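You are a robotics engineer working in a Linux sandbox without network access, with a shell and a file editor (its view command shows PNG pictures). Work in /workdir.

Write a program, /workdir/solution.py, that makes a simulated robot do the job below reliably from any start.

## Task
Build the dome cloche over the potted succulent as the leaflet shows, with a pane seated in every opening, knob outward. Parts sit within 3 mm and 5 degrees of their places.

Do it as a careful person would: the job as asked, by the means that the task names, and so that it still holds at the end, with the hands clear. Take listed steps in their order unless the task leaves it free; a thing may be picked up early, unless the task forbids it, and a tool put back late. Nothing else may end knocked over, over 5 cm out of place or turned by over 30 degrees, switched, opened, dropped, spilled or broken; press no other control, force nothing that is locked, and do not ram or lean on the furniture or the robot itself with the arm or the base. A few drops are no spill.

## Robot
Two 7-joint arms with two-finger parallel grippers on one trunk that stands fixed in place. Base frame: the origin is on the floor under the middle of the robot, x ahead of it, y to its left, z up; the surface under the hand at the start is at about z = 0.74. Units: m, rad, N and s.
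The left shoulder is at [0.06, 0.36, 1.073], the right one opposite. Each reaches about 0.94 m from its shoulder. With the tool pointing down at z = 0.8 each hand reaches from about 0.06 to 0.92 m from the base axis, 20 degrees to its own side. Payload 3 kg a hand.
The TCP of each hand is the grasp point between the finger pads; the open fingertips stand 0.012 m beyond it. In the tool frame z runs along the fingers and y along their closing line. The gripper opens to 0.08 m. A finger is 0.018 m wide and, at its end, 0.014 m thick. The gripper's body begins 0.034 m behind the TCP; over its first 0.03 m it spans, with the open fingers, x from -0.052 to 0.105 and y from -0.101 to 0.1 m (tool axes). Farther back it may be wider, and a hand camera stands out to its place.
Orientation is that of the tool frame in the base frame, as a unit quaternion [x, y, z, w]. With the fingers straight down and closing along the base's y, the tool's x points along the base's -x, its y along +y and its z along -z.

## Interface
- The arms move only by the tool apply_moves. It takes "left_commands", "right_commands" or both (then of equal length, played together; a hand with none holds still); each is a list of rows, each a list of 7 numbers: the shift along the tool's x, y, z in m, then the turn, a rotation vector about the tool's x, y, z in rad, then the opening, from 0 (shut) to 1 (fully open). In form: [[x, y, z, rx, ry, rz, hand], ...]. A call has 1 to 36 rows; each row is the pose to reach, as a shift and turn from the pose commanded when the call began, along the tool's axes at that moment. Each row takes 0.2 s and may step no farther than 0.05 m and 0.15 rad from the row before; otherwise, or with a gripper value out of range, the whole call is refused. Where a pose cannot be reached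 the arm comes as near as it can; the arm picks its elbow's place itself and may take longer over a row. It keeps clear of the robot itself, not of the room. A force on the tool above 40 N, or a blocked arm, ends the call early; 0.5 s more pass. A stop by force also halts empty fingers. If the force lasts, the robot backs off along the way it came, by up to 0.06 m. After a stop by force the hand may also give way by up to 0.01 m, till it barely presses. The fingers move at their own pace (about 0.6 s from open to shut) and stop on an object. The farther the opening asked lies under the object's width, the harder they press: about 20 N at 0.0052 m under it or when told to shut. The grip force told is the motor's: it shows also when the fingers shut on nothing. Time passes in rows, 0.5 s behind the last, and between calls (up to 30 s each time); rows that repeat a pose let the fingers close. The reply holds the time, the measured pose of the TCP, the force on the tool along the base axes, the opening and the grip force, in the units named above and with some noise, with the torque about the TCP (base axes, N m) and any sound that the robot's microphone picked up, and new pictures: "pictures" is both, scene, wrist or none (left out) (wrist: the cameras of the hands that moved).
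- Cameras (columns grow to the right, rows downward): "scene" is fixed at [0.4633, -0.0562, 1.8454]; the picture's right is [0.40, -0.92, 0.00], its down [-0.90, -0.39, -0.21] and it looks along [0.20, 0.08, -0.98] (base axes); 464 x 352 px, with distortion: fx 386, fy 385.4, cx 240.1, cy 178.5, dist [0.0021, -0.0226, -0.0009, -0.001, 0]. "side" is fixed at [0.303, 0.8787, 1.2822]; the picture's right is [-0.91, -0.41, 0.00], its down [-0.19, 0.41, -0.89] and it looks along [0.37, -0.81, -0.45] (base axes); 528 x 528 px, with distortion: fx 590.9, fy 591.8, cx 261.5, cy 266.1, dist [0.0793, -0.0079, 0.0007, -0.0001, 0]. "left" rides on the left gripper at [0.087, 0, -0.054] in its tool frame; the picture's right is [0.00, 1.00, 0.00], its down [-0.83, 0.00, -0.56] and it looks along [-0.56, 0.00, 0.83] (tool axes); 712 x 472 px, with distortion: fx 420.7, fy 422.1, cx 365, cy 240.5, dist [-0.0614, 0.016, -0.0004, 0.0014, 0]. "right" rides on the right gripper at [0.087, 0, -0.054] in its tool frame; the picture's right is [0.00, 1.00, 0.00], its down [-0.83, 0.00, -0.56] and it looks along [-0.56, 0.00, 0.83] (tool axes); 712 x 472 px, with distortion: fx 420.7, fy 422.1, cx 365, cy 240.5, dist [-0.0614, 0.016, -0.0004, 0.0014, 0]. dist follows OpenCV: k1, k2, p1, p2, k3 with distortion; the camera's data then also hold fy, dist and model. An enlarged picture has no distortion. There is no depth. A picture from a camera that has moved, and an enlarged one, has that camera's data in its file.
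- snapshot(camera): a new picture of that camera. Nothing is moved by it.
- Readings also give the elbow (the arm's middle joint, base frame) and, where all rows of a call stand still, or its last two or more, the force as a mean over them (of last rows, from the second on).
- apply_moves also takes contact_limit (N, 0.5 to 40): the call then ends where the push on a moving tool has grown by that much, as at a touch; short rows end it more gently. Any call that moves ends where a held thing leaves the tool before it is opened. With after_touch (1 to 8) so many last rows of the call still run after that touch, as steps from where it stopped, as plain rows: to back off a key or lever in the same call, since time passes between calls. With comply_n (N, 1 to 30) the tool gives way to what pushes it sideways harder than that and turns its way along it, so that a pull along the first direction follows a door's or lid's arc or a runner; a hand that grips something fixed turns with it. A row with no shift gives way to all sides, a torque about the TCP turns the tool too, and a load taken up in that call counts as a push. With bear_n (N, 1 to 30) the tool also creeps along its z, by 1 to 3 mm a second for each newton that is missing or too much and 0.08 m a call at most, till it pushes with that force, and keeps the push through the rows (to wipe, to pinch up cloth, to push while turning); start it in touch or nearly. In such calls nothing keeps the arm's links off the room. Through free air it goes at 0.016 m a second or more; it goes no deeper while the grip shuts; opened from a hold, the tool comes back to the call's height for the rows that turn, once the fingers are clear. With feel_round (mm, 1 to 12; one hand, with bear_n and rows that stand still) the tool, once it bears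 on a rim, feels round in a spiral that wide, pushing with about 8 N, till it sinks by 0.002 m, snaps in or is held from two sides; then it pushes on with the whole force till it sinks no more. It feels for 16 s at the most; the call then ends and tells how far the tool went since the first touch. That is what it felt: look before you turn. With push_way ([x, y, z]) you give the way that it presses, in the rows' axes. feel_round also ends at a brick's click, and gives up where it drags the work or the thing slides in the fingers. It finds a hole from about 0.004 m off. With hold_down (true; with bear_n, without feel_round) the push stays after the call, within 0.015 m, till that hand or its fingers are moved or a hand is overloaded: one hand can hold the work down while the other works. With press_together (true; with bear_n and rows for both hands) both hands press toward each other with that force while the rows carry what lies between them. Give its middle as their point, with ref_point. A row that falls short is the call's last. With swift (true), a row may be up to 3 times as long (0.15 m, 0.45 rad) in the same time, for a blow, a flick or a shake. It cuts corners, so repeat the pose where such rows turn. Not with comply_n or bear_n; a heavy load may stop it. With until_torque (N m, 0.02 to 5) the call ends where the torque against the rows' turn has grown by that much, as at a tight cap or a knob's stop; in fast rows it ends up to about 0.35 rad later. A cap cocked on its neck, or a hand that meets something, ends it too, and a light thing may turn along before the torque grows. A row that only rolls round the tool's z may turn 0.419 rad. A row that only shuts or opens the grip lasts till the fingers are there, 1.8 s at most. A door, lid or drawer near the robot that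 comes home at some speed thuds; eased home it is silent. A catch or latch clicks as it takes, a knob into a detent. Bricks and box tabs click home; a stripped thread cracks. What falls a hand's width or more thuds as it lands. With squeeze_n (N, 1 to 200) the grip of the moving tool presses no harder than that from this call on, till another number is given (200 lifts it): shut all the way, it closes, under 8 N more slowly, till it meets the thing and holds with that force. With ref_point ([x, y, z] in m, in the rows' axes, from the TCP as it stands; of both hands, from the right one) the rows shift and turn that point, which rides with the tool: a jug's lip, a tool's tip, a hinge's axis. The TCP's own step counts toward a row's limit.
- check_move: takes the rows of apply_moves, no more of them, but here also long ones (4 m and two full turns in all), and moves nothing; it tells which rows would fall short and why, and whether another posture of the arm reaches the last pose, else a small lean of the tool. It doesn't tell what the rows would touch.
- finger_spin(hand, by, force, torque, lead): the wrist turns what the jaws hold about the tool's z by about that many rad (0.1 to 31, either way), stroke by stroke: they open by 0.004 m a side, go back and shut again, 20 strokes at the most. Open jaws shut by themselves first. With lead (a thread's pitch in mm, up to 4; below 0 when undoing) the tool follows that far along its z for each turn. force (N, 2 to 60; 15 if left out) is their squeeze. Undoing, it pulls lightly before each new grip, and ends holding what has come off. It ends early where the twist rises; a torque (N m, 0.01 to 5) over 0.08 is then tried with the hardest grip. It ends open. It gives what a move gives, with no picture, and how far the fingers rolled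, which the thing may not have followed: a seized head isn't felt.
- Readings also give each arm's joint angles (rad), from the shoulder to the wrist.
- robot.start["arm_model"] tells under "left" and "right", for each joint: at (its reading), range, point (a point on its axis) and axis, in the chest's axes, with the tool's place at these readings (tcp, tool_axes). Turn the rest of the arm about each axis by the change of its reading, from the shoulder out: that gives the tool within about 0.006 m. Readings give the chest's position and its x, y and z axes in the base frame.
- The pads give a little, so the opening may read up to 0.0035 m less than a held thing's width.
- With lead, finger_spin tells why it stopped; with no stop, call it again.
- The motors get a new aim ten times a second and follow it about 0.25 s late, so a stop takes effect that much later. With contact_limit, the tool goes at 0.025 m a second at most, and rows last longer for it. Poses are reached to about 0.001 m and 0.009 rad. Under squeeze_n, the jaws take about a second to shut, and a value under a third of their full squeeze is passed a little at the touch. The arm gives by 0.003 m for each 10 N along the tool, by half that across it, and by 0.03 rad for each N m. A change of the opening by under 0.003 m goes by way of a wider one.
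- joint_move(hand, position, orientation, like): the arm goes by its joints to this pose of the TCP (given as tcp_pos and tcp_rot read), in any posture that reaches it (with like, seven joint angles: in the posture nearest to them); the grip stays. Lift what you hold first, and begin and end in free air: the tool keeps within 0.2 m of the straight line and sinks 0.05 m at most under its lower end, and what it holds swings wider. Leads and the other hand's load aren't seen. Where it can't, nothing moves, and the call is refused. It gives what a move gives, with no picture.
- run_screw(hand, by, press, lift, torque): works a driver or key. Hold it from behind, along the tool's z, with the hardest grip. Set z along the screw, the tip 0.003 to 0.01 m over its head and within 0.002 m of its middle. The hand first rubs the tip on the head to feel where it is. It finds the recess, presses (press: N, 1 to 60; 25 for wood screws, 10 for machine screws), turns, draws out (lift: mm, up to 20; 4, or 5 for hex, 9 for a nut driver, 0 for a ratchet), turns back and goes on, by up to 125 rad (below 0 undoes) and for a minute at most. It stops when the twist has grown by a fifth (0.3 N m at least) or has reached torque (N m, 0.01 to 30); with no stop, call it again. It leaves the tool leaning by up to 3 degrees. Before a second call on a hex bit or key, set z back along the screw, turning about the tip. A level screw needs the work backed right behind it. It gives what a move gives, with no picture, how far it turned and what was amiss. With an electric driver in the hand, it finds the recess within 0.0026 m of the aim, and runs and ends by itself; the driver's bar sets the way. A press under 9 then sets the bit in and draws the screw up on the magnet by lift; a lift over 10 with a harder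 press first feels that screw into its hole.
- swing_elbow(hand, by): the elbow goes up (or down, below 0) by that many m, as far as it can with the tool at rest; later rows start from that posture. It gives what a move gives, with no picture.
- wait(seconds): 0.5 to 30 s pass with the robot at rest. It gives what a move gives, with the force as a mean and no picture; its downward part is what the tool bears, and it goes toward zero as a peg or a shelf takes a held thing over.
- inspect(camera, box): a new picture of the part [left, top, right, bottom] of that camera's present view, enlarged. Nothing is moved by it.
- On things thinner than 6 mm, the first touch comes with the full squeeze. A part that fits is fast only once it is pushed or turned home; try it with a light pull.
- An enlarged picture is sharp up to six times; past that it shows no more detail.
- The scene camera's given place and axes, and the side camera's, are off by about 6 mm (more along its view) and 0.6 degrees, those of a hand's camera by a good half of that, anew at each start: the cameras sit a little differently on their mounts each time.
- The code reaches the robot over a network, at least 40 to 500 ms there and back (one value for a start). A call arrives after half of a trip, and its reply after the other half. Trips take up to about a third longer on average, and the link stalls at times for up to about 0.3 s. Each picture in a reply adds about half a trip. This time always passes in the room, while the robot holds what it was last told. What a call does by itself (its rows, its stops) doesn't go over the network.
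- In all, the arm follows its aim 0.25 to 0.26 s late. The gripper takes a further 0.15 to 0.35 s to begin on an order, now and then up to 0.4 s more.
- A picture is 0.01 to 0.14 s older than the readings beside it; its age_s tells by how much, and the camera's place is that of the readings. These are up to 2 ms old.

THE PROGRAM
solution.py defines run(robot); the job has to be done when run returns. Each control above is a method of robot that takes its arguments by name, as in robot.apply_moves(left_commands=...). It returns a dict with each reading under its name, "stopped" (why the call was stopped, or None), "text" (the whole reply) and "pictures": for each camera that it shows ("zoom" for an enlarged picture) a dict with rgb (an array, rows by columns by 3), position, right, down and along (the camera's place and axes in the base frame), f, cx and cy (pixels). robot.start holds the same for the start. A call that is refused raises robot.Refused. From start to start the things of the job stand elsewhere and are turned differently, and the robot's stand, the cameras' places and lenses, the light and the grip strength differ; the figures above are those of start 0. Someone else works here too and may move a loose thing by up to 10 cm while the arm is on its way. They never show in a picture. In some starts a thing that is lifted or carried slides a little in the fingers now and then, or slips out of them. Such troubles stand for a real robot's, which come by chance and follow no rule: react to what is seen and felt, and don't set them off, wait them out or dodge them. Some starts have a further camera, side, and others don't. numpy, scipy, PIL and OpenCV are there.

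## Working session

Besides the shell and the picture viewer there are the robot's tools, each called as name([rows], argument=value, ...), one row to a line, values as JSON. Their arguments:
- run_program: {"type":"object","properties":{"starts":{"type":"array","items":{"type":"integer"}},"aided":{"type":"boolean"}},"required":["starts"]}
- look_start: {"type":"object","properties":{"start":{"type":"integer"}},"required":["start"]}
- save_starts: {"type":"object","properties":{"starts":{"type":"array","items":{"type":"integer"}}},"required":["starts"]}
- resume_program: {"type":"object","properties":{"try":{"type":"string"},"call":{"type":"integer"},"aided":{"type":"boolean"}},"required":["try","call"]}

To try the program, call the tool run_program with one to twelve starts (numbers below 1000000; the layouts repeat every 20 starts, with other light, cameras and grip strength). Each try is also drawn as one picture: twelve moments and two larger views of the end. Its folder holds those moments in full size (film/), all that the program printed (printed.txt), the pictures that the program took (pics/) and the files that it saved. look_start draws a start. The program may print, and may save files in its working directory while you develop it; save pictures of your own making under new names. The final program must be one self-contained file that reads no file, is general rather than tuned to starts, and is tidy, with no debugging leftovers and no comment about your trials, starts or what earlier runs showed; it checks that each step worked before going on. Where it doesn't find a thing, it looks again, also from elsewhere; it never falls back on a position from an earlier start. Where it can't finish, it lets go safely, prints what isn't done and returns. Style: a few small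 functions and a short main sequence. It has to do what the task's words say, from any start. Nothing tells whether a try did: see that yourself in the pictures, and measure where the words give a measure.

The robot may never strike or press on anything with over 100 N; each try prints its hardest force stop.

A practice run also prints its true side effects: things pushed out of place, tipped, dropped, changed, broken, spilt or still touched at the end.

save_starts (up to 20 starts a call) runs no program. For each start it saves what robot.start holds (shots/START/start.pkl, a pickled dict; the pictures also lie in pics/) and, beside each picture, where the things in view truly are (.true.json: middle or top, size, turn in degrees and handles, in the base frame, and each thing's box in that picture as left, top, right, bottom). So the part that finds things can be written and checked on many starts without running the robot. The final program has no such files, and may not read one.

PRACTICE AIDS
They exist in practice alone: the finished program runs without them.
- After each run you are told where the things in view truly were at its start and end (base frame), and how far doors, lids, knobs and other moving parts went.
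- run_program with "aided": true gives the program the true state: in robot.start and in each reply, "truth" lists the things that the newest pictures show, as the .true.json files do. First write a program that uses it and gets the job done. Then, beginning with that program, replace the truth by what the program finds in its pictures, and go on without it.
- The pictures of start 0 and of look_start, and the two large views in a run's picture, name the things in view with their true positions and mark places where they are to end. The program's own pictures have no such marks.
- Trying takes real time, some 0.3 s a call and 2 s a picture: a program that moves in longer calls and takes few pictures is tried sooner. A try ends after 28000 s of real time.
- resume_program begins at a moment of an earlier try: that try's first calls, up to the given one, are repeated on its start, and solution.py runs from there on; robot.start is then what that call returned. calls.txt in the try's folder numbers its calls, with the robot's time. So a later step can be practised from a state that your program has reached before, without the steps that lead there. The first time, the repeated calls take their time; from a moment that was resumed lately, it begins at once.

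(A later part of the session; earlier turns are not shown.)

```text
. . . . . . . . . . . . . . . . . . . . . . . . . . . . . . . . . . . . . . . . . . . . . . . . . . . . . . . . . . . . . . . . . . . . . . . . . . . . . . . . . . . . . . . . . . . . . . . . . . . . . . . . . . . . . . . . . . . . . . . . . . . . . . . . . . . . . . . . . . . . . . . . . . . . . . . . . . . . . . . . . . . . . . . . . . . . . . . . . . . . . . . . . . . . . . . . . . . . . . . . . . . . . . . . . . . . . . . . . . . . . . . . . . . . . . . . . . . . . . . . . . . . . . . . . . . . . . . . . . . . . . . . . . . . . . . . . . . . . . . . . . . . . . . . . . . . . . . . . . . . . . . . . . . . . . . . . . . . . . . . . . . . . . . . . . . . . . . . . . . . . . . . . . . . . . . . . . . . . . . . . . . . . . . . . . . . . . . . . . . . . . . . . . . . . . . . . . . . . . . . . . . . . . . . . . . . . . . . . . . . . . . . . . . . . . . . . . . . . . . . . . . . . . . . . . . . . . . . . . . . . . . . . . . . . . . . . . . . . . . . . . . . . . . . . . . . . . . . . . . . . . . . . . . . . . . . . . . . . . . . . . . . . . . . . . . . . . . . . . . . . . . . . . . . . . . . . . . . . . . . . . . . . . . . . . . . . . . . . . . . . . . . . . . . . . . . . . . . . . . . . . . . . . . . . . . . . . . . . . . . . . . . . . . . . . . . . . . . . . . . . . . . . . . . . . . . . . . . . . . . . . . . . . . . . . . . . . . . . . . . . . . . . . . . . . . . . . . . . . . . . . . . . . . . . . . . . . . . . . . . . . . . . . . . . . . . . . . . . . . . . . . . . . . . . . . . . . . . . . . . . . . . . . . . . . . . . . . . . . . . . . . . . . . . . . . . . . . . . . . . . . . . . . . . . . . . . . . . . . . . . . . . . . . . . . . . . . . . . . . . . . . . . . . . . . . . . . . . . . . . . . . . . .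 . . . . . . . . . . . . . . . . . . . . . . . . . . . . . . . . . . . . . . . . . . . . . . . . . . . . . . . . . . . . . . . . . . . . . . . . . . . . . . . . . . . . . . . . . . . . . . . . . . . . . . . . . . . . . . . . . . . . . . . . . . . . . . . . . . . . . . . . . . . . . . . . . . . . . . . . . . . . . . . . . . . . . . . . . . . . . . . . . . . . . . . . . . . . . . . . . . . . . . . . . . . . . . . . . . . . . . . . . . . . . . . . . . . . . . . . . . . . . . . . . . . . . . . . . . . . . . . . . . . . . . . . . . . . . . . . . . . . . . . . . . . . . . . . . . . . . . . . . . . . . . . . . . . . . . . . . . . . . . . . . . . . . . . . . . . . . . . . . . . . . . . . . . . . . . . . . . . . . . . . . . . . . . . . . . . . . . . . . . . . . . . .

start 4: the program ran to its end; ended at 597 s after 290 calls; force stops 0; side effects: none; picture: runs/010_start4/film.png
truly, at the start (base frame, m): cloche deck middle [0.803, 0.111, 0.751], turned -96.0 degrees; dome frame middle [0.749, 0.384, 0.792], turned -97.0 degrees; potted succulent middle [0.881, -0.107, 0.776], turned 90.0 degrees; five-sided pane middle [0.723, -0.198, 0.757], turned 90.0 degrees; six-sided pane middle [0.644, -0.105, 0.757], turned 127.0 degrees; six-sided pane middle [0.643, -0.283, 0.757], turned 114.0 degrees; six-sided pane middle [0.802, -0.195, 0.757], turned 123.0 degrees; six-sided pane middle [0.88, -0.285, 0.757], turned 120.0 degrees; six-sided pane middle [0.722, -0.284, 0.757], turned 127.0 degrees; five-sided pane middle [0.644, -0.197, 0.757], turned 84.0 degrees; five-sided pane middle [0.723, -0.109, 0.757], turned 93.0 degrees; five-sided pane middle [0.802, -0.109, 0.757], turned 90.0 degrees; five-sided pane middle [0.802, -0.287, 0.757], turned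 97.0 degrees; five-sided pane middle [0.881, -0.199, 0.757], turned 84.0 degrees; dome pane board middle [0.762, -0.195, 0.744], turned -90.0 degrees
truly, at the end (base frame, m): cloche deck middle [0.769, 0.123, 0.751], turned -93.0 degrees; dome frame middle [0.77, 0.127, 0.806], turned -95.0 degrees; potted succulent middle [0.769, 0.123, 0.782], turned 90.0 degrees; five-sided pane middle [0.866, 0.149, 0.8], turned -68.0 degrees; six-sided pane middle [0.704, 0.107, 0.837], turned 128.0 degrees; six-sided pane middle [0.764, 0.057, 0.837], turned -160.0 degrees; six-sided pane middle [0.813, 0.174, 0.837], turned -16.0 degrees; six-sided pane middle [0.734, 0.18, 0.837], turned 56.0 degrees; six-sided pane middle [0.831, 0.098, 0.837], turned -88.0 degrees; five-sided pane middle [0.676, 0.159, 0.8], turned 76.0 degrees; five-sided pane middle [0.774, 0.223, 0.8], turned 4.0 degrees; five-sided pane middle [0.706, 0.046, 0.8], turned 148.0 degrees; five-sided pane middle [0.823, 0.039, 0.8], turned -140.0 degrees; five-sided pane middle [0.771, 0.121, 0.862], turned 121.0 degrees; dome pane board middle [0.762, -0.195, 0.744], turned -90.0 degrees
. . . . . . . . . . . . . . . . . . . . . . . . . . . . . . . . . . . . . . . . . . . . . . . . . . . . . . . . . . . . . . . . . . . . . . . . . . . . . . . . . . . . . . . . . . . . . . . . . . . . . . . . . . . . . . . . . . . . . . . . . . . . . . . . . . . . . . . . . . . . . . . . . . . . . . . . . . . . . . . . . . . . . . . . . . . . . . . . . . . . . . . . . . . . . . . . . . . . . . . . . . . . . . . . . . . . . . . . . . . . . . . . . . . . . . . . . . . . . . . . . . . . . . . . . . . . . . . . . . . . . . . . . . . . . . . . . . . . . . . . . . . . . . . . . . . . . . . . . . . . . . . . . . . . . . . .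 . . . . . . . . . . . . . . . . . . . . . . . . . . . . . . . . . . . . . . . . . . . . . . . . . . . . . . . . . . . . . . . . . . . . . . . . . . . . . . . . . . . . . . . . . . . . . . . . . . . . . . . . . . . . . . . . . . . . . . . . . . . . . . . . . . . . . . . . . . . . . . . . . . . . . . . . . . . . . . . . . . . . . . . . . . . . . . . . . . . . . . . . . . . . . . . . . . . . . . . . . . . . . . . . . . . . . . . . . . . . . . . . . . . . . . . . . . . . . . . . . . . . . . . . . . . . . . . . . . . . . . . . . . . . . . . . . . . . . . . . . . . . . . . . . . . . . . . . . . . . . . . . . . . . . . . . . . . . . . . . . . . . . . . . . . . . . . . . . . . . . . . . . . . . . . . . . . . . . . . . . . . . . . . . . . . . . . . . . . . . . . . . . . . . . . . . . . . . . . . . . . . . . . . . . . . . . . . . . . . . . . . . . . . . . . . . . . . . . . . . . . . . . . . . . . . . . . . . . . . . . . . . . . . . . . . . . . . . . . . . . . . . . . . . . . . . . . . . . . . . . . . . . . . . . . . . . . . . . . . . . . . . . . . . . . . . . . . . . . . . . . . . . . . . . . . . . . . . . . . . . . . . . . . . . . . . . . . . . . . . . . . . . . . . . . . . . . . . . . . . . . . . . . . . . . . . . . . . . . . . . . . . . . . . . . . . . . . . . . . . . . . . . . . . . . . . . . . . . . . . . . . . . . . . . . . . . . . . . . . . . . . . . . . . . . . . . . . . . . . . . . . . . . . . . . . . . . . . . . . . . . . . . . . . . . . . . . . . . . . . . . . . . . . . . . . . . . . . . . . . . . . . . . . . . . . . . . . . . . . . . . . . . . . . . . . . . . . . . . . . . . . . . . . . . . . . . . . . . . . . . . . . . . . . . . . . . . . . . . . . . . . . . . . . . . . . . . . . . . . . . . . . . . . . . . . . . . . . . . . . . . . . . . . . . . . . . . . . . . . .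 . . . . . . . . . . . . . . . . . . . . . . . . . . . . . . . . . . . . . .

start 5: the program ran to its end; ended at 123 s after 38 calls; force stops 0; side effects: none; picture: runs/010_start5/film.png
truly, at the start (base frame, m): cloche deck middle [0.803, 0.137, 0.751], turned -87.0 degrees; dome frame middle [0.714, 0.397, 0.792], turned -92.0 degrees; potted succulent middle [0.853, -0.063, 0.776], turned 99.0 degrees; five-sided pane middle [0.71, -0.178, 0.757], turned 99.0 degrees; six-sided pane middle [0.618, -0.099, 0.757], turned 136.0 degrees; six-sided pane middle [0.645, -0.275, 0.757], turned 123.0 degrees; six-sided pane middle [0.788, -0.163, 0.757], turned 132.0 degrees; six-sided pane middle [0.879, -0.239, 0.757], turned 129.0 degrees; six-sided pane middle [0.723, -0.263, 0.757], turned 136.0 degrees; five-sided pane middle [0.632, -0.19, 0.757], turned 93.0 degrees; five-sided pane middle [0.697, -0.09, 0.757], turned 102.0 degrees; five-sided pane middle [0.775, -0.078, 0.757], turned 99.0 degrees; five-sided pane middle [0.802, -0.254, 0.757], turned 106.0 degrees; five-sided pane middle [0.866, -0.154, 0.757], turned 93.0 degrees; dome pane board middle [0.749, -0.169, 0.744], turned -81.0 degrees
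truly, at the end (base frame, m): cloche deck middle [0.803, 0.137, 0.751], turned -87.0 degrees; dome frame middle [0.714, 0.397, 0.792], turned -92.0 degrees; potted succulent middle [0.853, -0.063, 0.776], turned 99.0 degrees; five-sided pane middle [0.71, -0.178, 0.757], turned 99.0 degrees; six-sided pane middle [0.618, -0.099, 0.757], turned 136.0 degrees; six-sided pane middle [0.645, -0.275, 0.757], turned 123.0 degrees; six-sided pane middle [0.788, -0.163, 0.757], turned 132.0 degrees; six-sided pane middle [0.879, -0.239, 0.757], turned 129.0 degrees; six-sided pane middle [0.723, -0.263, 0.757], turned 136.0 degrees; five-sided pane middle [0.632, -0.19, 0.757], turned 93.0 degrees; five-sided pane middle [0.697, -0.09, 0.757], turned 102.0 degrees; five-sided pane middle [0.775, -0.078, 0.757], turned 99.0 degrees; five-sided pane middle [0.802, -0.254, 0.757], turned 106.0 degrees; five-sided pane middle [0.866, -0.154, 0.757], turned 93.0 degrees; dome pane board middle [0.749, -0.169, 0.744], turned -81.0 degrees
. . . . . . . . . . . . . . . . . . . . . . . . . . . . . . . . . . . . . . . . . . . . . . . . . . . . . . . . . . . . . . . . . . . . . . . . . . . . . . . . . . . . . . . . . . . . . . . . . . . . . . . . . . . . . . . . . . . . . . . . . . . . . . . . . . . . . . . . . . . . . . . . . . . . . . . . . . . . . . . . . . . . . . . . . . . . . . . . . . . . . . . . . . . . . . . . . . . . . . . . . . . . . . . . . . . . . . . . . . . . . . . . . . . . . . . . . . . . . . . . . . . . . . . . . . . . . . . . . . . . . . . . . . . . . . . . . . . . . . . . . . . . . . . . . . . . . . . . . . . . . . . . . . . . . . . . . . . . . . . . . . . . . . . . . . . . . . . . . . . . . . . . . . . . . . . . . . . . . . . . . . . . . . . . . . . . . . . . . .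 . . . . . . . . . . . . . . . . . . . . . . . . . . . . . . . . . . . . . . . . . . . . . . . . . . . . . . . . . . . . . . . . . . . . . . . . . . . . . . . . . . . . . . . . . . . . . . . . . . . . . . . . . . . . . . . . . . . . . . . . . . . . . . . . . . . . . . . . . . . . . . . . . . . . . . . . . . . . . . . . . . . . . . . . . . . . . . . . . . . . . . . . . . . . . . . . . . . . . . . . . . . . . . . . . . . . . . . . . . . . . . . . . . . . . . . . . . . . . . . . . . . . . . . . . . . . . . . . . . . . . . . . . . . . . . . . . . . . . . . . . . . . . . . . . . . . . . . . . . . . . . . . . . . . . . . . . . . . . . . . . . . . . . . . . . . . . . . . . . . . . . . . . . . . . . . . . . . . . . . . . . . . . . . . . . . . . . . . . . . . . . . . . . . . . . . . . . . . . . . . . . . . . . . . . . . . . . . . . . . . . . . . . . . . . . . . . . . . . . . . . . . . . . . . . . . . . . . . . . . . . . . . . . . . . . . . . . . . . . . . . . . . . . . . . . . . . . . . . . . . . . . . . . . . . . . . . . . . . . . . . . . . . . . . . . . . . . . . . . . . . . . . . . . . . . . . . . . . . . . . . . . . . . . . . . . . . . . . . . . . . . . . . . . . . . . . . . . . . . . . . . . . . . . . . . . . . . . . . . . . . . . . . . . . . . . . . . . . . . . . . . . . . . . . . . . . . . . . . . . . . . . . . . . . . . . . . . . . . . . . . . . . . . . . . . . . . . . . . . . . . . . . . . . . . . . . . . . . . . . . . . . . . . . . . . . . . . . . . . . . . . . . . . . . . . . . . . . . . . . . . . . . . . . . . . . . . . . . . . . . . . . . . . . . . . . . . . . . . . . . . . . . . . . . . . . . . . . . . . . . . . . . . . . . . . . . . . . . . . . . . . . . . . . . . . . . . . . . . . . . . . . . . . . . . . . .

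start 6: the program ran to its end; ended at 638 s after 271 calls; force stops 0; side effects: none; picture: runs/010_start6/film.png
truly, at the start (base frame, m): cloche deck middle [0.806, 0.095, 0.751], turned -92.0 degrees; dome frame middle [0.766, 0.399, 0.792], turned -83.0 degrees; potted succulent middle [0.878, -0.096, 0.776], turned 91.0 degrees; five-sided pane middle [0.722, -0.191, 0.757], turned 91.0 degrees; six-sided pane middle [0.641, -0.102, 0.757], turned 128.0 degrees; six-sided pane middle [0.645, -0.28, 0.757], turned 115.0 degrees; six-sided pane middle [0.801, -0.187, 0.757], turned 124.0 degrees; six-sided pane middle [0.882, -0.274, 0.757], turned 121.0 degrees; six-sided pane middle [0.724, -0.278, 0.757], turned 128.0 degrees; five-sided pane middle [0.643, -0.193, 0.757], turned 85.0 degrees; five-sided pane middle [0.721, -0.102, 0.757], turned 94.0 degrees; five-sided pane middle [0.799, -0.101, 0.757], turned 91.0 degrees; five-sided pane middle [0.804, -0.279, 0.757], turned 98.0 degrees; five-sided pane middle [0.88, -0.188, 0.757], turned 85.0 degrees; dome pane board middle [0.762, -0.188, 0.744], turned -89.0 degrees
truly, at the end (base frame, m): cloche deck middle [0.779, 0.118, 0.751], turned -88.0 degrees; dome frame middle [0.779, 0.122, 0.806], turned -90.0 degrees; potted succulent middle [0.779, 0.118, 0.782], turned 95.0 degrees; five-sided pane middle [0.776, 0.218, 0.8], turned 9.0 degrees; six-sided pane middle [0.842, 0.098, 0.837], turned -83.0 degrees; six-sided pane middle [0.779, 0.052, 0.837], turned -155.0 degrees; six-sided pane middle [0.739, 0.172, 0.837], turned 61.0 degrees; six-sided pane middle [0.715, 0.097, 0.837], turned 133.0 degrees; six-sided pane middle [0.818, 0.173, 0.837], turned -11.0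 degrees; five-sided pane middle [0.683, 0.147, 0.8], turned 81.0 degrees; five-sided pane middle [0.84, 0.039, 0.8], turned -135.0 degrees; five-sided pane middle [0.72, 0.038, 0.802], turned -126.0 degrees; five-sided pane middle [0.873, 0.152, 0.8], turned -63.0 degrees; five-sided pane middle [0.78, 0.116, 0.862], turned 126.0 degrees; dome pane board middle [0.762, -0.188, 0.744], turned -89.0 degrees
. . . . . . . . . . . . . . . . . . . . . . . . . . . . . . . . . . . . . . . . . . . . . . . . . . . . . . . . . . . . . . . . . . . . . . . . . . . . . . . . . . . . . . . . . . . . . . . . . . . . . . . . . . . . . . . . . . . . . . . . . . . . . . . . . . . . . . . . . . . . . . . . . . . . . . . . . . . . . . . . . . . . . . . . . . . . . . . . . . . . . . . . . . . . . . . . . . . . . . . . . . . . . . . . . . . . . . . . . . . . . . . . . . . . . . . . . . . . . . . . . . . . . . . . . . . . . . . . . . . . . . . . . . . . . . . . . . . . . . . . . . . . . . . . . . . . . . . . . . . . . . . . . . . . . . . . . . . . . . . . . . . . . . . . . . . . . . . . . . . . . . . . . . . . . . . . . . . . . . . . . . . . . . . . . . . . . . . . . . . . . . . . . . . . . . . . . . . . . . . . . . . . . . . . . . . . . . . . . . . . . . . . . . . . . . . . . . . . . . . . . . . . . . . . . . . . . . . . . . . . . . . . . . . . . . . . . . . . . . . . . . . . . . . . . . . . . . . . . . . . . . . . . . . . . . . . . . . . . . . . . . . . . . . . . . . . . . . . . . . . . . . . . . . . . . . . . . . . . . . . . . . . . . . . . . . . . . . . . . . . . . . . . . . . . . . . . . . . . . . . . . . . . . . . . . . . . . . . . . . . . . . . . . . . . . . . . . . . . . . . . . . . . . . . . . . . . . . . . . . . . . . . . . . . . . . . . . . . . . . . . . . . . . . . . . . . . . . .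 . . . . . . . . . . . . . . . . . . . . . . . . . . . . . . . . . . . . . . . . . . . . . . . . . . . . . . . . . . . . . . . . . . . . . . . . . . . . . . . . . . . . . . . . . . . . . . . . . . . . . . . . . . . . . . . . . . . . . . . . . . . . . . . . . . . . . . . . . . . . . . . . . . . . . . . . . . . . . . . . . . . . . . . . . . . . . . . . . . . . . . . . . . . . . . . . . . . . . . . . . . . . . . . . . . . . . . . . . . . . . . . . . . . . . . . . . . . . . . . . . . . . . . . . . . . . . . . . . . . . . . . . . . . . . . . . . . . . . . . . . . . . . . . . . . . . . . . . . . . . . . . . . . . . . . . . . . . . . . . . . . . . . . . . . . . . . . . . . . . . . . . . . . . . . . . . . . . . . . . . . . . . . . . . . . . . . . . . . . . . . . . . . . . . . . . . . . . . . . . . . . . . . . . . . . . . . . . . . . . . . . . . . . . . . . . . . . . . . . . . . . . . . . . . . . . . . . . . . . . . . . . . . . . . . . . . . . . . . . . . . . . . . . . . . . . . . . . . . . . . . . . . . . . . . . . . . . . . . . . . . . . . . . . . . . . . . . . . . . . . . . . . . . . . . . . . . .

start 7: the program ran to its end; ended at 113 s after 38 calls; force stops 0; side effects: none; picture: runs/010_start7/film.png
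truly, at the start (base frame, m): cloche deck middle [0.809, 0.144, 0.751], turned -89.0 degrees; dome frame middle [0.753, 0.403, 0.792], turned -86.0 degrees; potted succulent middle [0.856, -0.075, 0.776], turned 95.0 degrees; five-sided pane middle [0.707, -0.18, 0.757], turned 95.0 degrees; six-sided pane middle [0.62, -0.095, 0.757], turned 132.0 degrees; six-sided pane middle [0.635, -0.272, 0.757], turned 119.0 degrees; six-sided pane middle [0.785, -0.17, 0.757], turned 128.0 degrees; six-sided pane middle [0.871, -0.252, 0.757], turned 125.0 degrees; six-sided pane middle [0.714, -0.266, 0.757], turned 132.0 degrees; five-sided pane middle [0.628, -0.186, 0.757], turned 89.0 degrees; five-sided pane middle [0.699, -0.091, 0.757], turned 98.0 degrees; five-sided pane middle [0.778, -0.084, 0.757], turned 95.0 degrees; five-sided pane middle [0.793, -0.262, 0.757], turned 102.0 degrees; five-sided pane middle [0.864, -0.166, 0.757], turned 89.0 degrees; dome pane board middle [0.746, -0.174, 0.744], turned -85.0 degrees
truly, at the end (base frame, m): cloche deck middle [0.809, 0.144, 0.751], turned -89.0 degrees; dome frame middle [0.753, 0.403, 0.792], turned -86.0 degrees; potted succulent middle [0.856, -0.075, 0.776], turned 95.0 degrees; five-sided pane middle [0.707, -0.18, 0.757], turned 95.0 degrees; six-sided pane middle [0.62, -0.095, 0.757], turned 132.0 degrees; six-sided pane middle [0.635, -0.272, 0.757], turned 119.0 degrees; six-sided pane middle [0.785, -0.17, 0.757], turned 128.0 degrees; six-sided pane middle [0.871, -0.252, 0.757], turned 125.0 degrees; six-sided pane middle [0.714, -0.266, 0.757], turned 132.0 degrees; five-sided pane middle [0.628, -0.186, 0.757], turned 89.0 degrees; five-sided pane middle [0.699, -0.091, 0.757], turned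 98.0 degrees; five-sided pane middle [0.778, -0.084, 0.757], turned 95.0 degrees; five-sided pane middle [0.793, -0.262, 0.757], turned 102.0 degrees; five-sided pane middle [0.864, -0.166, 0.757], turned 89.0 degrees; dome pane board middle [0.746, -0.174, 0.744], turned -85.0 degrees
. . . . . . . . . . . . . . . . . . . . . . . . . . . . . . . . . . . . . . . . . . . . . . . . . . . . . . . . . . . . . . . . . . . . . . . . . . . . . . . . . . . . . . . . . . . . . . . . . . . . . . . . . . . . . . . . . . . . . . . . . . . . . . . . . . . . . . . . . . . . . . . . . . . . . . . . . . . . . . . . . . . . . . . . . . . . . . . . . . . . . . . . . . . . . . . . . . . . . . . . . . . . . . . . . . . . . . . . . . . . . . . . . . . . . . . . . . . . . . . . . . . . . . . . . . . . . . . . . . . . . . . . . . . . . . . . . . . . . . . . . . . . . . . . . . . . . . . . . . . . . . . . . . . . . . . . . . . . . . . . . . . . . . . . . . . . . . . . . . . . . . . . . . . . . . . . . . . . . . . . . . . . . . . . . . . . . . . . . . . . . . . . . . . . . . . . . . . . . . . . . . . . . . . . . . . . . . . . . . . . . . . . . . . . . . . . . . . . . . . . . . . . . . . . . . . . . . . . . . . . . . . . . . . . . . . . . . . . . . . . . . . . . . . . . . . . . . . . . . . . . . . . . . . . . . . . . . . . . . . . . . . . . . . . . . . . . . . . . . . . . . . . . . . . . . . . . . . . . . . . . . . . . . . . . . . . . . . . . . . . . . . . . . . . . . . . . . . . . . . . . . . . . . . . . . . . . . . . . . . . . . . . . . . . . . . . . . . . . . . . . . . . . . . . . . . . . . . . . . . . . . . . . . . . . . . . . . . . . . . . . . . . . . . . . . . . . . . . . . . . . . . . . . . . . . . . . . . . . . . . . . . . . . . . . . . . . . . . . . . . . . . . . . . . . . . . . . . . .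 . . . . . . . . . . . . . . . . . . . . . . . . . . . . . . . . . . . . . . . . . . . . . . . . . . . . . . . . . . . . . . . . . . . . . . . . . . . . . . . . . . . . . . . . . . . . . . . . . . . . . . . . . . . . . . . . . . . . . . . . . . . . . . . . . . . . . . . . . . . . . . . . . . . . . . . . . . . . . . . . . . . . . . . . . . . . . . . . . . . . . . . . . . . . . . . . . . . . . . . . . . . . . . . . . . . . . . . . . . . . . . . . . . . . . . . . . . . . . . . . . . . . . . . . . . . . . . . . . . . . . . . . . . . . . . . . . . . . . . . . . . . . . . . . . . . . . . . . . . . . . . . . . . . . . . . . . . . . . . . . . . . . . . . . . . . . . . . . . . . . . . . . . . . . . . . . . . . . . . . . . . . . . . . . . . . . . . . . . . . . . . . . . . . . . . . . . . . . . . . . . . . . . . . . . . . . . . . . . . . . . . . . . . . . . . . . . . . . . . . . . . . . . . . . . . . . . . . . . . . . . . . . . . . . . . . . . . . . . . . . . . . . . . . . . . . . .

start 8: the program ran to its end; ended at 672 s after 297 calls; force stops 0; side effects: none; picture: runs/010_start8/film.png
truly, at the start (base frame, m): cloche deck middle [0.778, 0.097, 0.751], turned -95.0 degrees; dome frame middle [0.761, 0.387, 0.792], turned -71.0 degrees; potted succulent middle [0.874, -0.106, 0.776], turned 90.0 degrees; five-sided pane middle [0.716, -0.197, 0.757], turned 90.0 degrees; six-sided pane middle [0.637, -0.106, 0.757], turned 127.0 degrees; six-sided pane middle [0.637, -0.284, 0.757], turned 114.0 degrees; six-sided pane middle [0.795, -0.195, 0.757], turned 123.0 degrees; six-sided pane middle [0.874, -0.284, 0.757], turned 120.0 degrees; six-sided pane middle [0.716, -0.284, 0.757], turned 127.0 degrees; five-sided pane middle [0.636, -0.197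, 0.757], turned 84.0 degrees; five-sided pane middle [0.716, -0.108, 0.757], turned 93.0 degrees; five-sided pane middle [0.795, -0.108, 0.757], turned 90.0 degrees; five-sided pane middle [0.795, -0.286, 0.757], turned 97.0 degrees; five-sided pane middle [0.873, -0.197, 0.757], turned 84.0 degrees; dome pane board middle [0.755, -0.195, 0.744], turned -90.0 degrees
truly, at the end (base frame, m): cloche deck middle [0.765, 0.125, 0.751], turned -92.0 degrees; dome frame middle [0.765, 0.129, 0.806], turned -93.0 degrees; potted succulent middle [0.765, 0.125, 0.782], turned 91.0 degrees; five-sided pane middle [0.768, 0.225, 0.8], turned 5.0 degrees; six-sided pane middle [0.827, 0.1, 0.837], turned -86.0 degrees; six-sided pane middle [0.761, 0.058, 0.837], turned -158.0 degrees; six-sided pane middle [0.729, 0.181, 0.837], turned 58.0 degrees; six-sided pane middle [0.7, 0.108, 0.837], turned 130.0 degrees; six-sided pane middle [0.807, 0.176, 0.837], turned -14.0 degrees; five-sided pane middle [0.671, 0.159, 0.8], turned 77.0 degrees; five-sided pane middle [0.861, 0.153, 0.8], turned -67.0 degrees; five-sided pane middle [0.704, 0.046, 0.8], turned 149.0 degrees; five-sided pane middle [0.822, 0.042, 0.8], turned -139.0 degrees; five-sided pane middle [0.767, 0.122, 0.862], turned 123.0 degrees; dome pane board middle [0.755, -0.195, 0.744], turned -90.0 degrees
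. . . . . . . . . . . . . . . . . . . . . . . . . . . . . . . . . . . . . . . . . . . . . . . . . . . . . . . . . . . . . . . . . . . . . . . . . . . . . . . . . . . . . . . . . . . . . . . . . . . . . . . . . . . . . . . . . . . . . . . . . . . . . . . . . . . . . . . . . . . . . . . . . . . . . . . . . . . . . . . . . . . . . . . . . . . . . . . . . . . . . . . . . . . . . . . . . . . . . . . . . . . . . . . . . . . . . . . . . . . . . . . . . . . . . . . . . . . . . . . . . . . . . . . . . . . . . . . . . . . . . . . . . . . . . . . . . . . . . . . . . . . . . . . . . . . . . . . . . . . . . . . . . . . . . . . . . . . . . . . . . . . . . . . . . . . . . . . . . . . . . . . . . . . . . . . . . . . . . . . . . . . . . . . . . . . . . . . . . . . . . . . . . . . . . . . . . . . . . . . . . . . . . . . . . . . . . . . . . . . . . . . . . . . . . . . . . . . . . . . . . . . . . . . . . . . . . . . . . . . . . . . . . . . . . . . . . . . . . . . . . . . . . . . . . . . . . . . . . . . . . . . . . . . . . . . . . . . . . . . . . . . . . . . . . . . . . . . . . . . . . . . . . . . . . . . . . . . . . . . . . . . . . . . . . . . . . . . . . . . . . . . . . . . . . . . . . . . . . . . . . . . . . . . . . . . . . . . . . . . . . . . . . . . . . . . . . . . . . . . . . . . . . . . . . . . . . . . . . . . . . . . . . . . . . . . . . . . . . . . . . . . . . . . . . . . . . . . . . . . . . . . . . . . . . . . . . . . . . . . . . . . . . . . . . . . . . . . . . . . . . . . . . . . . . . . . . . . . . . . . . . . . . . . . . . . . . . . . . . . . . . . . . . . . . . . . . . . . . . . . . . . . . . . . . . . . . . . . . . . . . . . . . . . . . . . . . . . . . . . . . . . . . . . . . . . . . . . . . . . . . . . . . . . . . . . . . . . . . . . . . . . . . . . . . . . . . . . . . . . . .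 . . . . . . . . . . . . . . . . . . . . . . . . . . . . . . . . . . . . . . . . . . . . . . . . . . . . . . . . . . . . . . . . . . . . . . . . . . . . . . . . . . . . . . . . . . . . . . . . . . . . . . . . . . . . . . . . . . . . . . . . . . . . . . . . . . . . . . . . . . . . . . . . . . . . . . . . . . . . . . . . . . . . . . . . . . . . . . . . . . . . . . . . . . . . . . . . . . . . . . . . . . . . . . . . . . . . . . . . . . . . . . . . . . . . . . . . . . . . . . . . . . . . . . . . . . . . . . . . . . . . . . . . . . . . . . . . . . . . . . . . . . . . . . . . . . . . . . . . . . . . . . . . . . . . . . . . . . . . . . . . . . . . . . . . . . . . . . . . . . . . . . . . . . . . .

start 9: the program ran to its end; ended at 602 s after 267 calls; force stops 0; side effects: none; picture: runs/010_start9/film.png
truly, at the start (base frame, m): cloche deck middle [0.741, 0.142, 0.751], turned -90.0 degrees; dome frame middle [0.769, 0.4, 0.792], turned -92.0 degrees; potted succulent middle [0.883, -0.116, 0.776], turned 82.0 degrees; five-sided pane middle [0.714, -0.185, 0.757], turned 82.0 degrees; six-sided pane middle [0.649, -0.083, 0.757], turned 119.0 degrees; six-sided pane middle [0.624, -0.259, 0.757], turned 106.0 degrees; six-sided pane middle [0.793, -0.193, 0.757], turned 115.0 degrees; six-sided pane middle [0.859, -0.292, 0.757], turned 112.0 degrees; six-sided pane middle [0.702, -0.27, 0.757], turned 119.0 degrees; five-sided pane middle [0.636, -0.174, 0.757], turned 76.0 degrees; five-sided pane middle [0.727, -0.097, 0.757], turned 85.0 degrees; five-sided pane middle [0.805, -0.107, 0.757], turned 82.0 degrees; five-sided pane middle [0.78, -0.284, 0.757], turned 89.0 degrees; five-sided pane middle [0.87, -0.207, 0.757], turned 76.0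 degrees; dome pane board middle [0.754, -0.188, 0.744], turned -98.0 degrees
truly, at the end (base frame, m): cloche deck middle [0.766, 0.127, 0.751], turned 107.0 degrees; dome frame middle [0.767, 0.124, 0.806], turned 106.0 degrees; potted succulent middle [0.766, 0.127, 0.782], turned -84.0 degrees; five-sided pane middle [0.796, 0.032, 0.8], turned -156.0 degrees; six-sided pane middle [0.748, 0.192, 0.837], turned 41.0 degrees; six-sided pane middle [0.625, -0.259, 0.757], turned 106.0 degrees; six-sided pane middle [0.793, -0.193, 0.757], turned 115.0 degrees; six-sided pane middle [0.859, -0.292, 0.757], turned 112.0 degrees; six-sided pane middle [0.702, -0.27, 0.757], turned 119.0 degrees; five-sided pane middle [0.866, 0.127, 0.8], turned -84.0 degrees; five-sided pane middle [0.686, 0.187, 0.8], turned 60.0 degrees; five-sided pane middle [0.798, 0.222, 0.8], turned -12.0 degrees; five-sided pane middle [0.685, 0.069, 0.8], turned 132.0 degrees; five-sided pane middle [0.87, -0.207, 0.757], turned 76.0 degrees; dome pane board middle [0.754, -0.188, 0.744], turned -98.0 degrees
. . . . . . . . . . . . . . . . . . . . . . . . . . . . . . . . . . . . . . . . . . . . . . . . . . . . . . . . . . . . . . . . . . . . . . . . . . . . . . . . . . . . . . . . . . . . . . . . . . . . . . . . . . . . . . . . . . . . . . . . . . . . . . . . . . . . . . . . . . . . . . . . . . . . . . . . . . . . . . . . . . . . . . . . . . . . . . . . . . . . . . . . . . . . . . . . . . . . . . . . . . . . . . . . . . . . . . . . . . . . . . . . . . . . . . . . . . . . . . . . . . . . . . . . . . . . . . . . . . . . . . . . . . . . . . . . . . . . . . . . . . . . . . . . . . . . . . . . . . . . . . . . . . . . . . . . . . . . . . . . . . . . . . . . . . . . . . . . . . . . . . . . .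 . . . . . . . . . . . . . . . . . . . . . . . . . . . . . . . . . . . . . . . . . . . . . . . . . . . . . . . . . . . . . . . . . . . . . . . . . . . . . . . . . . . . . . . . . . . . . . . . . . . . . . . . . . . . . . . . . . . . . . . . . . . . . . . . . . . . . . . . . . . . . . . . . . . . . . . . . . . . . . . . . . . . . . . . . . . . . . . . . . . . . . . . . . . . . . . . . . . . . . . . . . . . . . . . . . . . . . . . . . . . . . . . . . . . . . . . . . . . . . . . . . . . . . . . . . . . . . . . . . . . . . . . . . . . . . . . . . . . . . . . . . . . . . . . . . . . . . . . . . . . . . . . . . . . . . . . . . . . . . . . . . . . . . . . . . . . . . . . . . . . . . . . . . . . . . . . . . . . . . . . . . . . . . . . . . . . . . . . . . . . . . . . . . . . . . . . . . . . . . . . . . . . . . . . . . . . . . . . . . . . . . . . . . . . . . . . . . . . . . . . . . . . . . . . . . . . . . . . . . . . . . . . . . . . . . . . . . . . . . . . . . . . . . . . . . . . . . . . . . . . . . . . . . . . . . . . . . . . . . . . . . . . . . . . . . . . . . . . . . . . . . . . . . . . . . . . . . . . . . . . . . . . . . . . . . . . . . . . . . . . . . . . . . . . . . . . . . . . . . . . . . . . . . . . . . . . . . . . . . . . . . . . . . . . . . . . . . . . . . . . . . . . . . . . . . . . . . . . . . . . . . . . . . . . . . . . . . . . . . . . . . . . . . . . . . . . . . . . . . . . . . . . . . . . . . . . . . . . . . . . . . . . . . . . . . . . . . . . . . . . . . . . . . . . . . . . . . . . . . . . . . . . . . . . . . . . . . . . . . . . . . . . . . . . . . . . . . . . . . . . . . . . . . . . . . . . . . . . . . . . . . . . . . . . . . . . . . . . . . . . . . . . . . . . . . . . . . . . . . . . . . . . . . . . . . . . . . . . . . . . . . . . . . . . . . . . . . . . . . . .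 . . . . .

start 10: the program ran to its end; ended at 601 s after 283 calls; force stops 0; side effects: none; picture: runs/010_start10/film.png
truly, at the start (base frame, m): cloche deck middle [0.769, 0.108, 0.751], turned -102.0 degrees; dome frame middle [0.771, 0.387, 0.792], turned -95.0 degrees; potted succulent middle [0.874, -0.106, 0.776], turned 90.0 degrees; five-sided pane middle [0.716, -0.197, 0.757], turned 90.0 degrees; six-sided pane middle [0.637, -0.106, 0.757], turned 127.0 degrees; six-sided pane middle [0.637, -0.284, 0.757], turned 114.0 degrees; six-sided pane middle [0.795, -0.195, 0.757], turned 123.0 degrees; six-sided pane middle [0.874, -0.284, 0.757], turned 120.0 degrees; six-sided pane middle [0.716, -0.284, 0.757], turned 127.0 degrees; five-sided pane middle [0.636, -0.197, 0.757], turned 84.0 degrees; five-sided pane middle [0.716, -0.108, 0.757], turned 93.0 degrees; five-sided pane middle [0.795, -0.108, 0.757], turned 90.0 degrees; five-sided pane middle [0.795, -0.286, 0.757], turned 97.0 degrees; five-sided pane middle [0.873, -0.197, 0.757], turned 84.0 degrees; dome pane board middle [0.755, -0.195, 0.744], turned -90.0 degrees
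truly, at the end (base frame, m): cloche deck middle [0.765, 0.128, 0.751], turned -102.0 degrees; dome frame middle [0.766, 0.132, 0.806], turned -102.0 degrees; potted succulent middle [0.765, 0.127, 0.782], turned 95.0 degrees; five-sided pane middle [0.865, 0.141, 0.8], turned -76.0 degrees; six-sided pane middle [0.823, 0.095, 0.837], turned -96.0 degrees; six-sided pane middle [0.751, 0.063, 0.837], turned -168.0 degrees; six-sided pane middle [0.738, 0.189, 0.837], turned 48.0 degrees; six-sided pane middle [0.699, 0.122, 0.837], turned 120.0 degrees; six-sided pane middle [0.815, 0.172, 0.837], turned -24.0 degrees; five-sided pane middle [0.678, 0.176, 0.8], turned 68.0 degrees; five-sided pane middle [0.784, 0.226, 0.8], turned -4.0 degrees; five-sided pane middle [0.693, 0.059, 0.8], turned 140.0 degrees; five-sided pane middle [0.808, 0.037, 0.8], turned -148.0 degrees; five-sided pane middle [0.767, 0.126, 0.862], turned 114.0 degrees; dome pane board middle [0.755, -0.195, 0.744], turned -90.0 degrees
. . . . . . . . . . . . . . . . . . . . . . . . . . . . . . . . . . . . . . . . . . . . . . . . . . . . . . . . . . . . . . . . . . . . . . . . . . . . . . . . . . . . . . . . . . . . . . . . . . . . . . . . . . . . . . . . . . . . . . . . . . . . . . . . . . . . . . . . . . . . . . . . . . . . . . . . . . . . . . . . . . . . . . . . . . . . . . . . . . . . . . . . . . . . . . . . . . . . . . . . . . . . . . . . . . . . . . . . . . . . . . . . . . . . . . . . . . . . . . . . . . . . . . . . . . . . . . . . . . . . . . . . . . . . . . . . . . . . . . . . . . . . . . . . . . . . . . . . . . . . . . . . . . . . . . . . . . . . . . . . . . . . . . . . . . . . . . . . . . . . . . . . . . . . . . . . . . . . . . . . . . . . . . . . . . . . . . . . . . . . . . . . .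 . . . . . . . . . . . . . . . . . . . . . . . . . . . . . . . . . . . . . . . . . . . . . . . . . . . . . . . . . . . . . . . . . . . . . . . . . . . . . . . . . . . . . . . . . . . . . . . . . . . . . . . . . . . . . . . . . . . . . . . . . . . . . . . . . . . . . . . . . . . . . . . . . . . . . . . . . . . . . . . . . . . . . . . . . . . . . . . . . . . . . . . . . . . . . . . . . . . . . . . . . . . . . . . . . . . . . . . . . . . . . . . . . . . . . . . . . . . . . . . . . . . . . . . . . . . . . . . . . . . . . . . . . . . . . . . . . . . . . . . . . . . . . . . . . . . . . . . . . . . . . . . . . . . . . . . . . . . . . . . . . . . . . . . . . . . . . . . . . . . . . . . . . . . . . . . . . . . . . . . . . . . . . . . . . . . . . . . . . . . . . . . . . . . . . . . . . . . . . . . . . . . . . . . . . . . . . . . . . . . . . . . . . . . . . . . . . . . . . . . . . . . . . . . . . . . . . . . . . . . . . . . . . . . . . . . . . . . . . . . . . . . . . . . . . . . . . . . . . . . . . . . . . . . . . . . . . . . . . . . . . . . . . . . . . . . . . . . . . . . . . . . . . . . . . . . . . . . . . . . . . . . . . . . . . . . . . . . . . . . . . . . . . . . . . . . . . . . . . . . . . . . . . . . . . . . . . . . . . . . . . . . . . . . . . . . . . . . . . . . . . . . . . . . . . . . . . . . . . . . . . . . . . . . . . . . . . . . . . . . . . . . . . . . . . . . . . . . . . . . . . . . . . . . . . . . . . . . . . . . . . . . . . . . . . . . . . . . . . . . . . . . . . . . . . . . . . . . . . . . . . . . . . . . . . . . . . . . . . . . . . . . . . . . . . . . . . . . . . . . . . . . . . . . . . . . . . . . . . . . . . . . . . . . . . . . . . . . . . . . . . . . . . . . . . . . . . . . . . . . . . . . . .

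start 11: the program ran to its end; ended at 584 s after 274 calls; force stops 0; side effects: none; picture: runs/010_start11/film.png
truly, at the start (base frame, m): cloche deck middle [0.753, 0.116, 0.751], turned -76.0 degrees; dome frame middle [0.731, 0.391, 0.792], turned -87.0 degrees; potted succulent middle [0.874, -0.106, 0.776], turned 90.0 degrees; five-sided pane middle [0.716, -0.197, 0.757], turned 90.0 degrees; six-sided pane middle [0.637, -0.106, 0.757], turned 127.0 degrees; six-sided pane middle [0.637, -0.284, 0.757], turned 114.0 degrees; six-sided pane middle [0.795, -0.195, 0.757], turned 123.0 degrees; six-sided pane middle [0.874, -0.284, 0.757], turned 120.0 degrees; six-sided pane middle [0.716, -0.284, 0.757], turned 127.0 degrees; five-sided pane middle [0.636, -0.197, 0.757], turned 84.0 degrees; five-sided pane middle [0.716, -0.108, 0.757], turned 93.0 degrees; five-sided pane middle [0.795, -0.108, 0.757], turned 90.0 degrees; five-sided pane middle [0.795, -0.286, 0.757], turned 97.0 degrees; five-sided pane middle [0.873, -0.197, 0.757], turned 84.0 degrees; dome pane board middle [0.755, -0.195, 0.744], turned -90.0 degrees; cloche leaflet middle [1.062, 0.064, 0.873], turned -82.0 degrees
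truly, at the end (base frame, m): cloche deck middle [0.766, 0.124, 0.751], turned -88.0 degrees; dome frame middle [0.766, 0.127, 0.806], turned -89.0 degrees; potted succulent middle [0.766, 0.123, 0.782], turned 79.0 degrees; five-sided pane middle [0.86, 0.159, 0.8], turned -63.0 degrees; six-sided pane middle [0.83, 0.104, 0.837], turned -83.0 degrees; six-sided pane middle [0.767, 0.057, 0.837], turned -155.0 degrees; six-sided pane middle [0.726, 0.177, 0.837], turned 61.0 degrees; six-sided pane middle [0.703, 0.103, 0.837], turned 133.0 degrees; six-sided pane middle [0.805, 0.178, 0.837], turned -11.0 degrees; five-sided pane middle [0.67, 0.151, 0.8], turned 81.0 degrees; five-sided pane middle [0.763, 0.224, 0.8], turned 9.0 degrees; five-sided pane middle [0.711, 0.04, 0.8], turned 153.0 degrees; five-sided pane middle [0.828, 0.045, 0.8], turned -135.0 degrees; five-sided pane middle [0.769, 0.122, 0.862], turned 127.0 degrees; dome pane board middle [0.755, -0.195, 0.744], turned -90.0 degrees
. . . . . . . . . . . . . . . . . . . . . . . . . . . . . . . . . . . . . . . . . . . . . . . . . . . . . . . . . . . . . . . . . . . . . . . . . . . . . . . . . . . . . . . . . . . . . . . . . . . . . . . . . . . . . . . . . . . . . . . . . . . . . . . . . . . . . . . . . . . . . . . . . . . . . . . . . . . . . . . . . . . . . . . . . . . . . . . . . . . . . . . . . . . . . . . . . . . . . . . . . . . . . . . . . . . . . . . . . . . . . . . . . . . . . . . . . . . . . . . . . . . . . . . . . . . . . . . . . . . . . . . . . . . . . . . . . . . . . . . . . . . . . . . . . . . . . . . . . . . . . . . . . . . . . . . . . . . . . . . . . . . . . . . . . . . . . . . . . . . . . . . . . . . . . . . . . . . . . . . . . . . . . . . . . . . . . . . . . . . . . . . . . . . .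 . . . . . . . . . . . . . . . . . . . . . . . . . . . . . . . . . . . . . . . . . . . . . . . . . . . . . . . . . . . . . . . . . . . . . . . . . . . . . . . . . . . . . . . . . . . . . . . . . . . . . . . . . . . . . . . . . . . . . . . . . . . . . . . . . . . . . . . . . . . . . . . . . . . . . . . . . . . . . . . . . . . . . . . . . . . . . . . . . . . . . . . . . . . . . . . . . . . . . . . . . . . . . . . . . . . . . . . . . . . . . . . . . . . . . . . . . . . . . . . . . . . . . . . . . . . . . . . . . . . . . . . . . . . . . . . . . . . . . . . . . . . . . . . . . . . . . . . . . . . . . . . . . . . . . . . . . . . . . . . . . . . . . . . . . . . . . . . . . . . . . . . . . . . . . . . . . . . . . . . . . . . . . . . . . . . . . . . . . . . . . . . . . . . . . . . . . . . . . . . . . . . . . . . . . . . . . . . . . . . . . . . . . . . . . . . . . . . . . . . . . . . . . . . . . . . . . . . . . . . . . . . . . . . . . . . . . . . . . . . . . . . . . . . . . . . . . . . . . . . . . . . . . . . . . . . . . . . . . . . . . . . . . . . . . . . . . . . . . . . . . . . . . . . . . . . . . . . . . . . . . . . . . . . . . . . . . . . . . . . . . . . . . . . . . . . . . . . . . . . . . . . . . . . . . . . . . . . . . . . . . . . . . . . . . . . . . . . . . . . . . . . . . . . . . . . . . . . . . . . . . . . . . . . . . . . . . . . . . . . . . . . . . . . . . . . . . . . . . . . . . . . . . . . . . . . . . . . . . . . . . . . . . . . . . . . . . . . . . . . . . . . . . . . . . . . . . . . . . . . . . . . . . . . . . . . . . . . . . . . . . . . . . . . . . . . . . . . . . . . . . . . . . . . . . . . . . . . . . . . . . . . . . . . . . . . . . . . . . . . . . . . . . . . . . . . . . . . . . . . . . .

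start 12: the program ran to its end; ended at 432 s after 189 calls; force stops 0; side effects: none; picture: runs/010_start12/film.png
truly, at the start (base frame, m): cloche deck middle [0.745, 0.108, 0.751], turned -103.0 degrees; dome frame middle [0.762, 0.379, 0.792], turned -92.0 degrees; potted succulent middle [0.874, -0.106, 0.776], turned 90.0 degrees; five-sided pane middle [0.716, -0.197, 0.757], turned 90.0 degrees; six-sided pane middle [0.637, -0.106, 0.757], turned 127.0 degrees; six-sided pane middle [0.637, -0.284, 0.757], turned 114.0 degrees; six-sided pane middle [0.795, -0.195, 0.757], turned 123.0 degrees; six-sided pane middle [0.874, -0.284, 0.757], turned 120.0 degrees; six-sided pane middle [0.716, -0.284, 0.757], turned 127.0 degrees; five-sided pane middle [0.636, -0.197, 0.757], turned 84.0 degrees; five-sided pane middle [0.716, -0.108, 0.757], turned 93.0 degrees; five-sided pane middle [0.795, -0.108, 0.757], turned 90.0 degrees; five-sided pane middle [0.795, -0.286, 0.757], turned 97.0 degrees; five-sided pane middle [0.873, -0.197, 0.757], turned 84.0 degrees; dome pane board middle [0.755, -0.195, 0.744], turned -90.0 degrees
truly, at the end (base frame, m): cloche deck middle [0.766, 0.125, 0.751], turned -150.0 degrees; dome frame middle [0.769, 0.127, 0.806], turned -148.0 degrees; potted succulent middle [0.766, 0.125, 0.782], turned 49.0 degrees; five-sided pane middle [0.844, 0.063, 0.8], turned -122.0 degrees; six-sided pane middle [0.637, -0.106, 0.757], turned 127.0 degrees; six-sided pane middle [0.637, -0.284, 0.757], turned 114.0 degrees; six-sided pane middle [0.795, -0.195, 0.757], turned 123.0 degrees; six-sided pane middle [0.874, -0.284, 0.757], turned 120.0 degrees; six-sided pane middle [0.716, -0.284, 0.757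], turned 127.0 degrees; five-sided pane middle [0.74, 0.221, 0.8], turned 22.0 degrees; five-sided pane middle [0.85, 0.18, 0.8], turned -50.0 degrees; five-sided pane middle [0.851, -0.127, 0.757], turned 90.0 degrees; five-sided pane middle [0.73, 0.031, 0.8], turned 166.0 degrees; five-sided pane middle [0.873, -0.197, 0.757], turned 84.0 degrees; dome pane board middle [0.755, -0.195, 0.744], turned -90.0 degrees
. . . . . . . . . . . . . . . . . . . . . . . . . . . . . . . . . . . . . . . . . . . . . . . . . . . . . . . . . . . . . . . . . . . . . . . . . . . . . . . . . . . . . . . . . . . . . . . . . . . . . . . . . . . . . . . . . . . . . . . . . . . . . . . . . . . . . . . . . . . . . . . . . . . . . . . . . . . . . . . . . . . . . . . . . . . . . . . . . . . . . . . . . . . . . . . . . . . . . . . . . . . . . . . . . . . . . . . . . . . . . . . . . . . . . . . . . . . . . . . . . . . . . . . . . . . . . . . . . . . . . . . . . . . . . . . . . . . . . . . . . . . . . . . . . . . . . . . . . . . . . . . . . . . . . . . . . . . . . . . . . . . . . . . . . . . . . . . . . . . . . . . . . . . . . . . . . . . . . . . . . . . . . . . . . . . . . . . . . . . . . . . . . . . . . . . . . . . . . . . . . . . . . . . . . . . . . . . . . . . . . . . . . . . . . . . . . . . . . . . . . . . . . . . . . . . . . . . . . . . . . . . . . . . . . . . . . . . . . . . . . . . . . . . . . . . . . . . . . . . . . . . . . . . . . . . . . . . . . . . . . . . . . . . . . . . . . . . . . . . . . . . . . . . . . . . . . . . . . . . . . . . . . . . . . . . . . . . . . . . . . . . . . . . . . . . . . . . . . . . . . . . . . . . . . . . . . . . . . . . . . . . . . . . . . . . . . . . . . . . . . . . . . . . . . . . . . . . . . . . . . . . . . . . . . . . . . . . . . . . . . . . . . . . . . .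 . . . . . . . . . . . . . . . . . . . . . . . . . . . . . . . . . . . . . . . . . . . . . . . . . . . . . . . . . . . . . . . . . . . . . . . . . . . . . . . . . . . . . . . . . . . . . . . . . . . . . . . . . . . . . . . . . . . . . . . . . . . . . . . . . . . . . . . . . . . . . . . . . . . . . . . . . . . . . . . . . . . . . . . . . . . . . . . . . . . . . . . . . . . . . . . . . . . . . . . . . . . . . . . . . . . . . . . . . . . . . . . . . . . . . . . . . . . . . . . . . . . . . . . . . . . . . . . . . . . . . . . . . . . . . . . . . . . . . . . . . . . . . . . . . . . . . . . . . . . . . . . . . . . . . . . . . . . . . . . . . . . . . . . . . . . . . . . . . . . . . . . . . . . . . . . . . . . . . . . . . . . . . . . . . . . . . . . . . . . . . . . . . . . . . . . . . . . . . . . . . . . . . . . . . . . . . . . . . . . . . . . . . . . . . . . . . . . . . . . . . . . . . . . . . . . . . . . . . . . . . . . . . . . . . . . . . . . . . . . . . . . . . . . . . . . . . . . . . . . . . . . . . . . . . . . . . . . . . . . . . . . . . . . . . . . . . . . . . . . . . . . . . . . . . . . . . . . . . . . .
```

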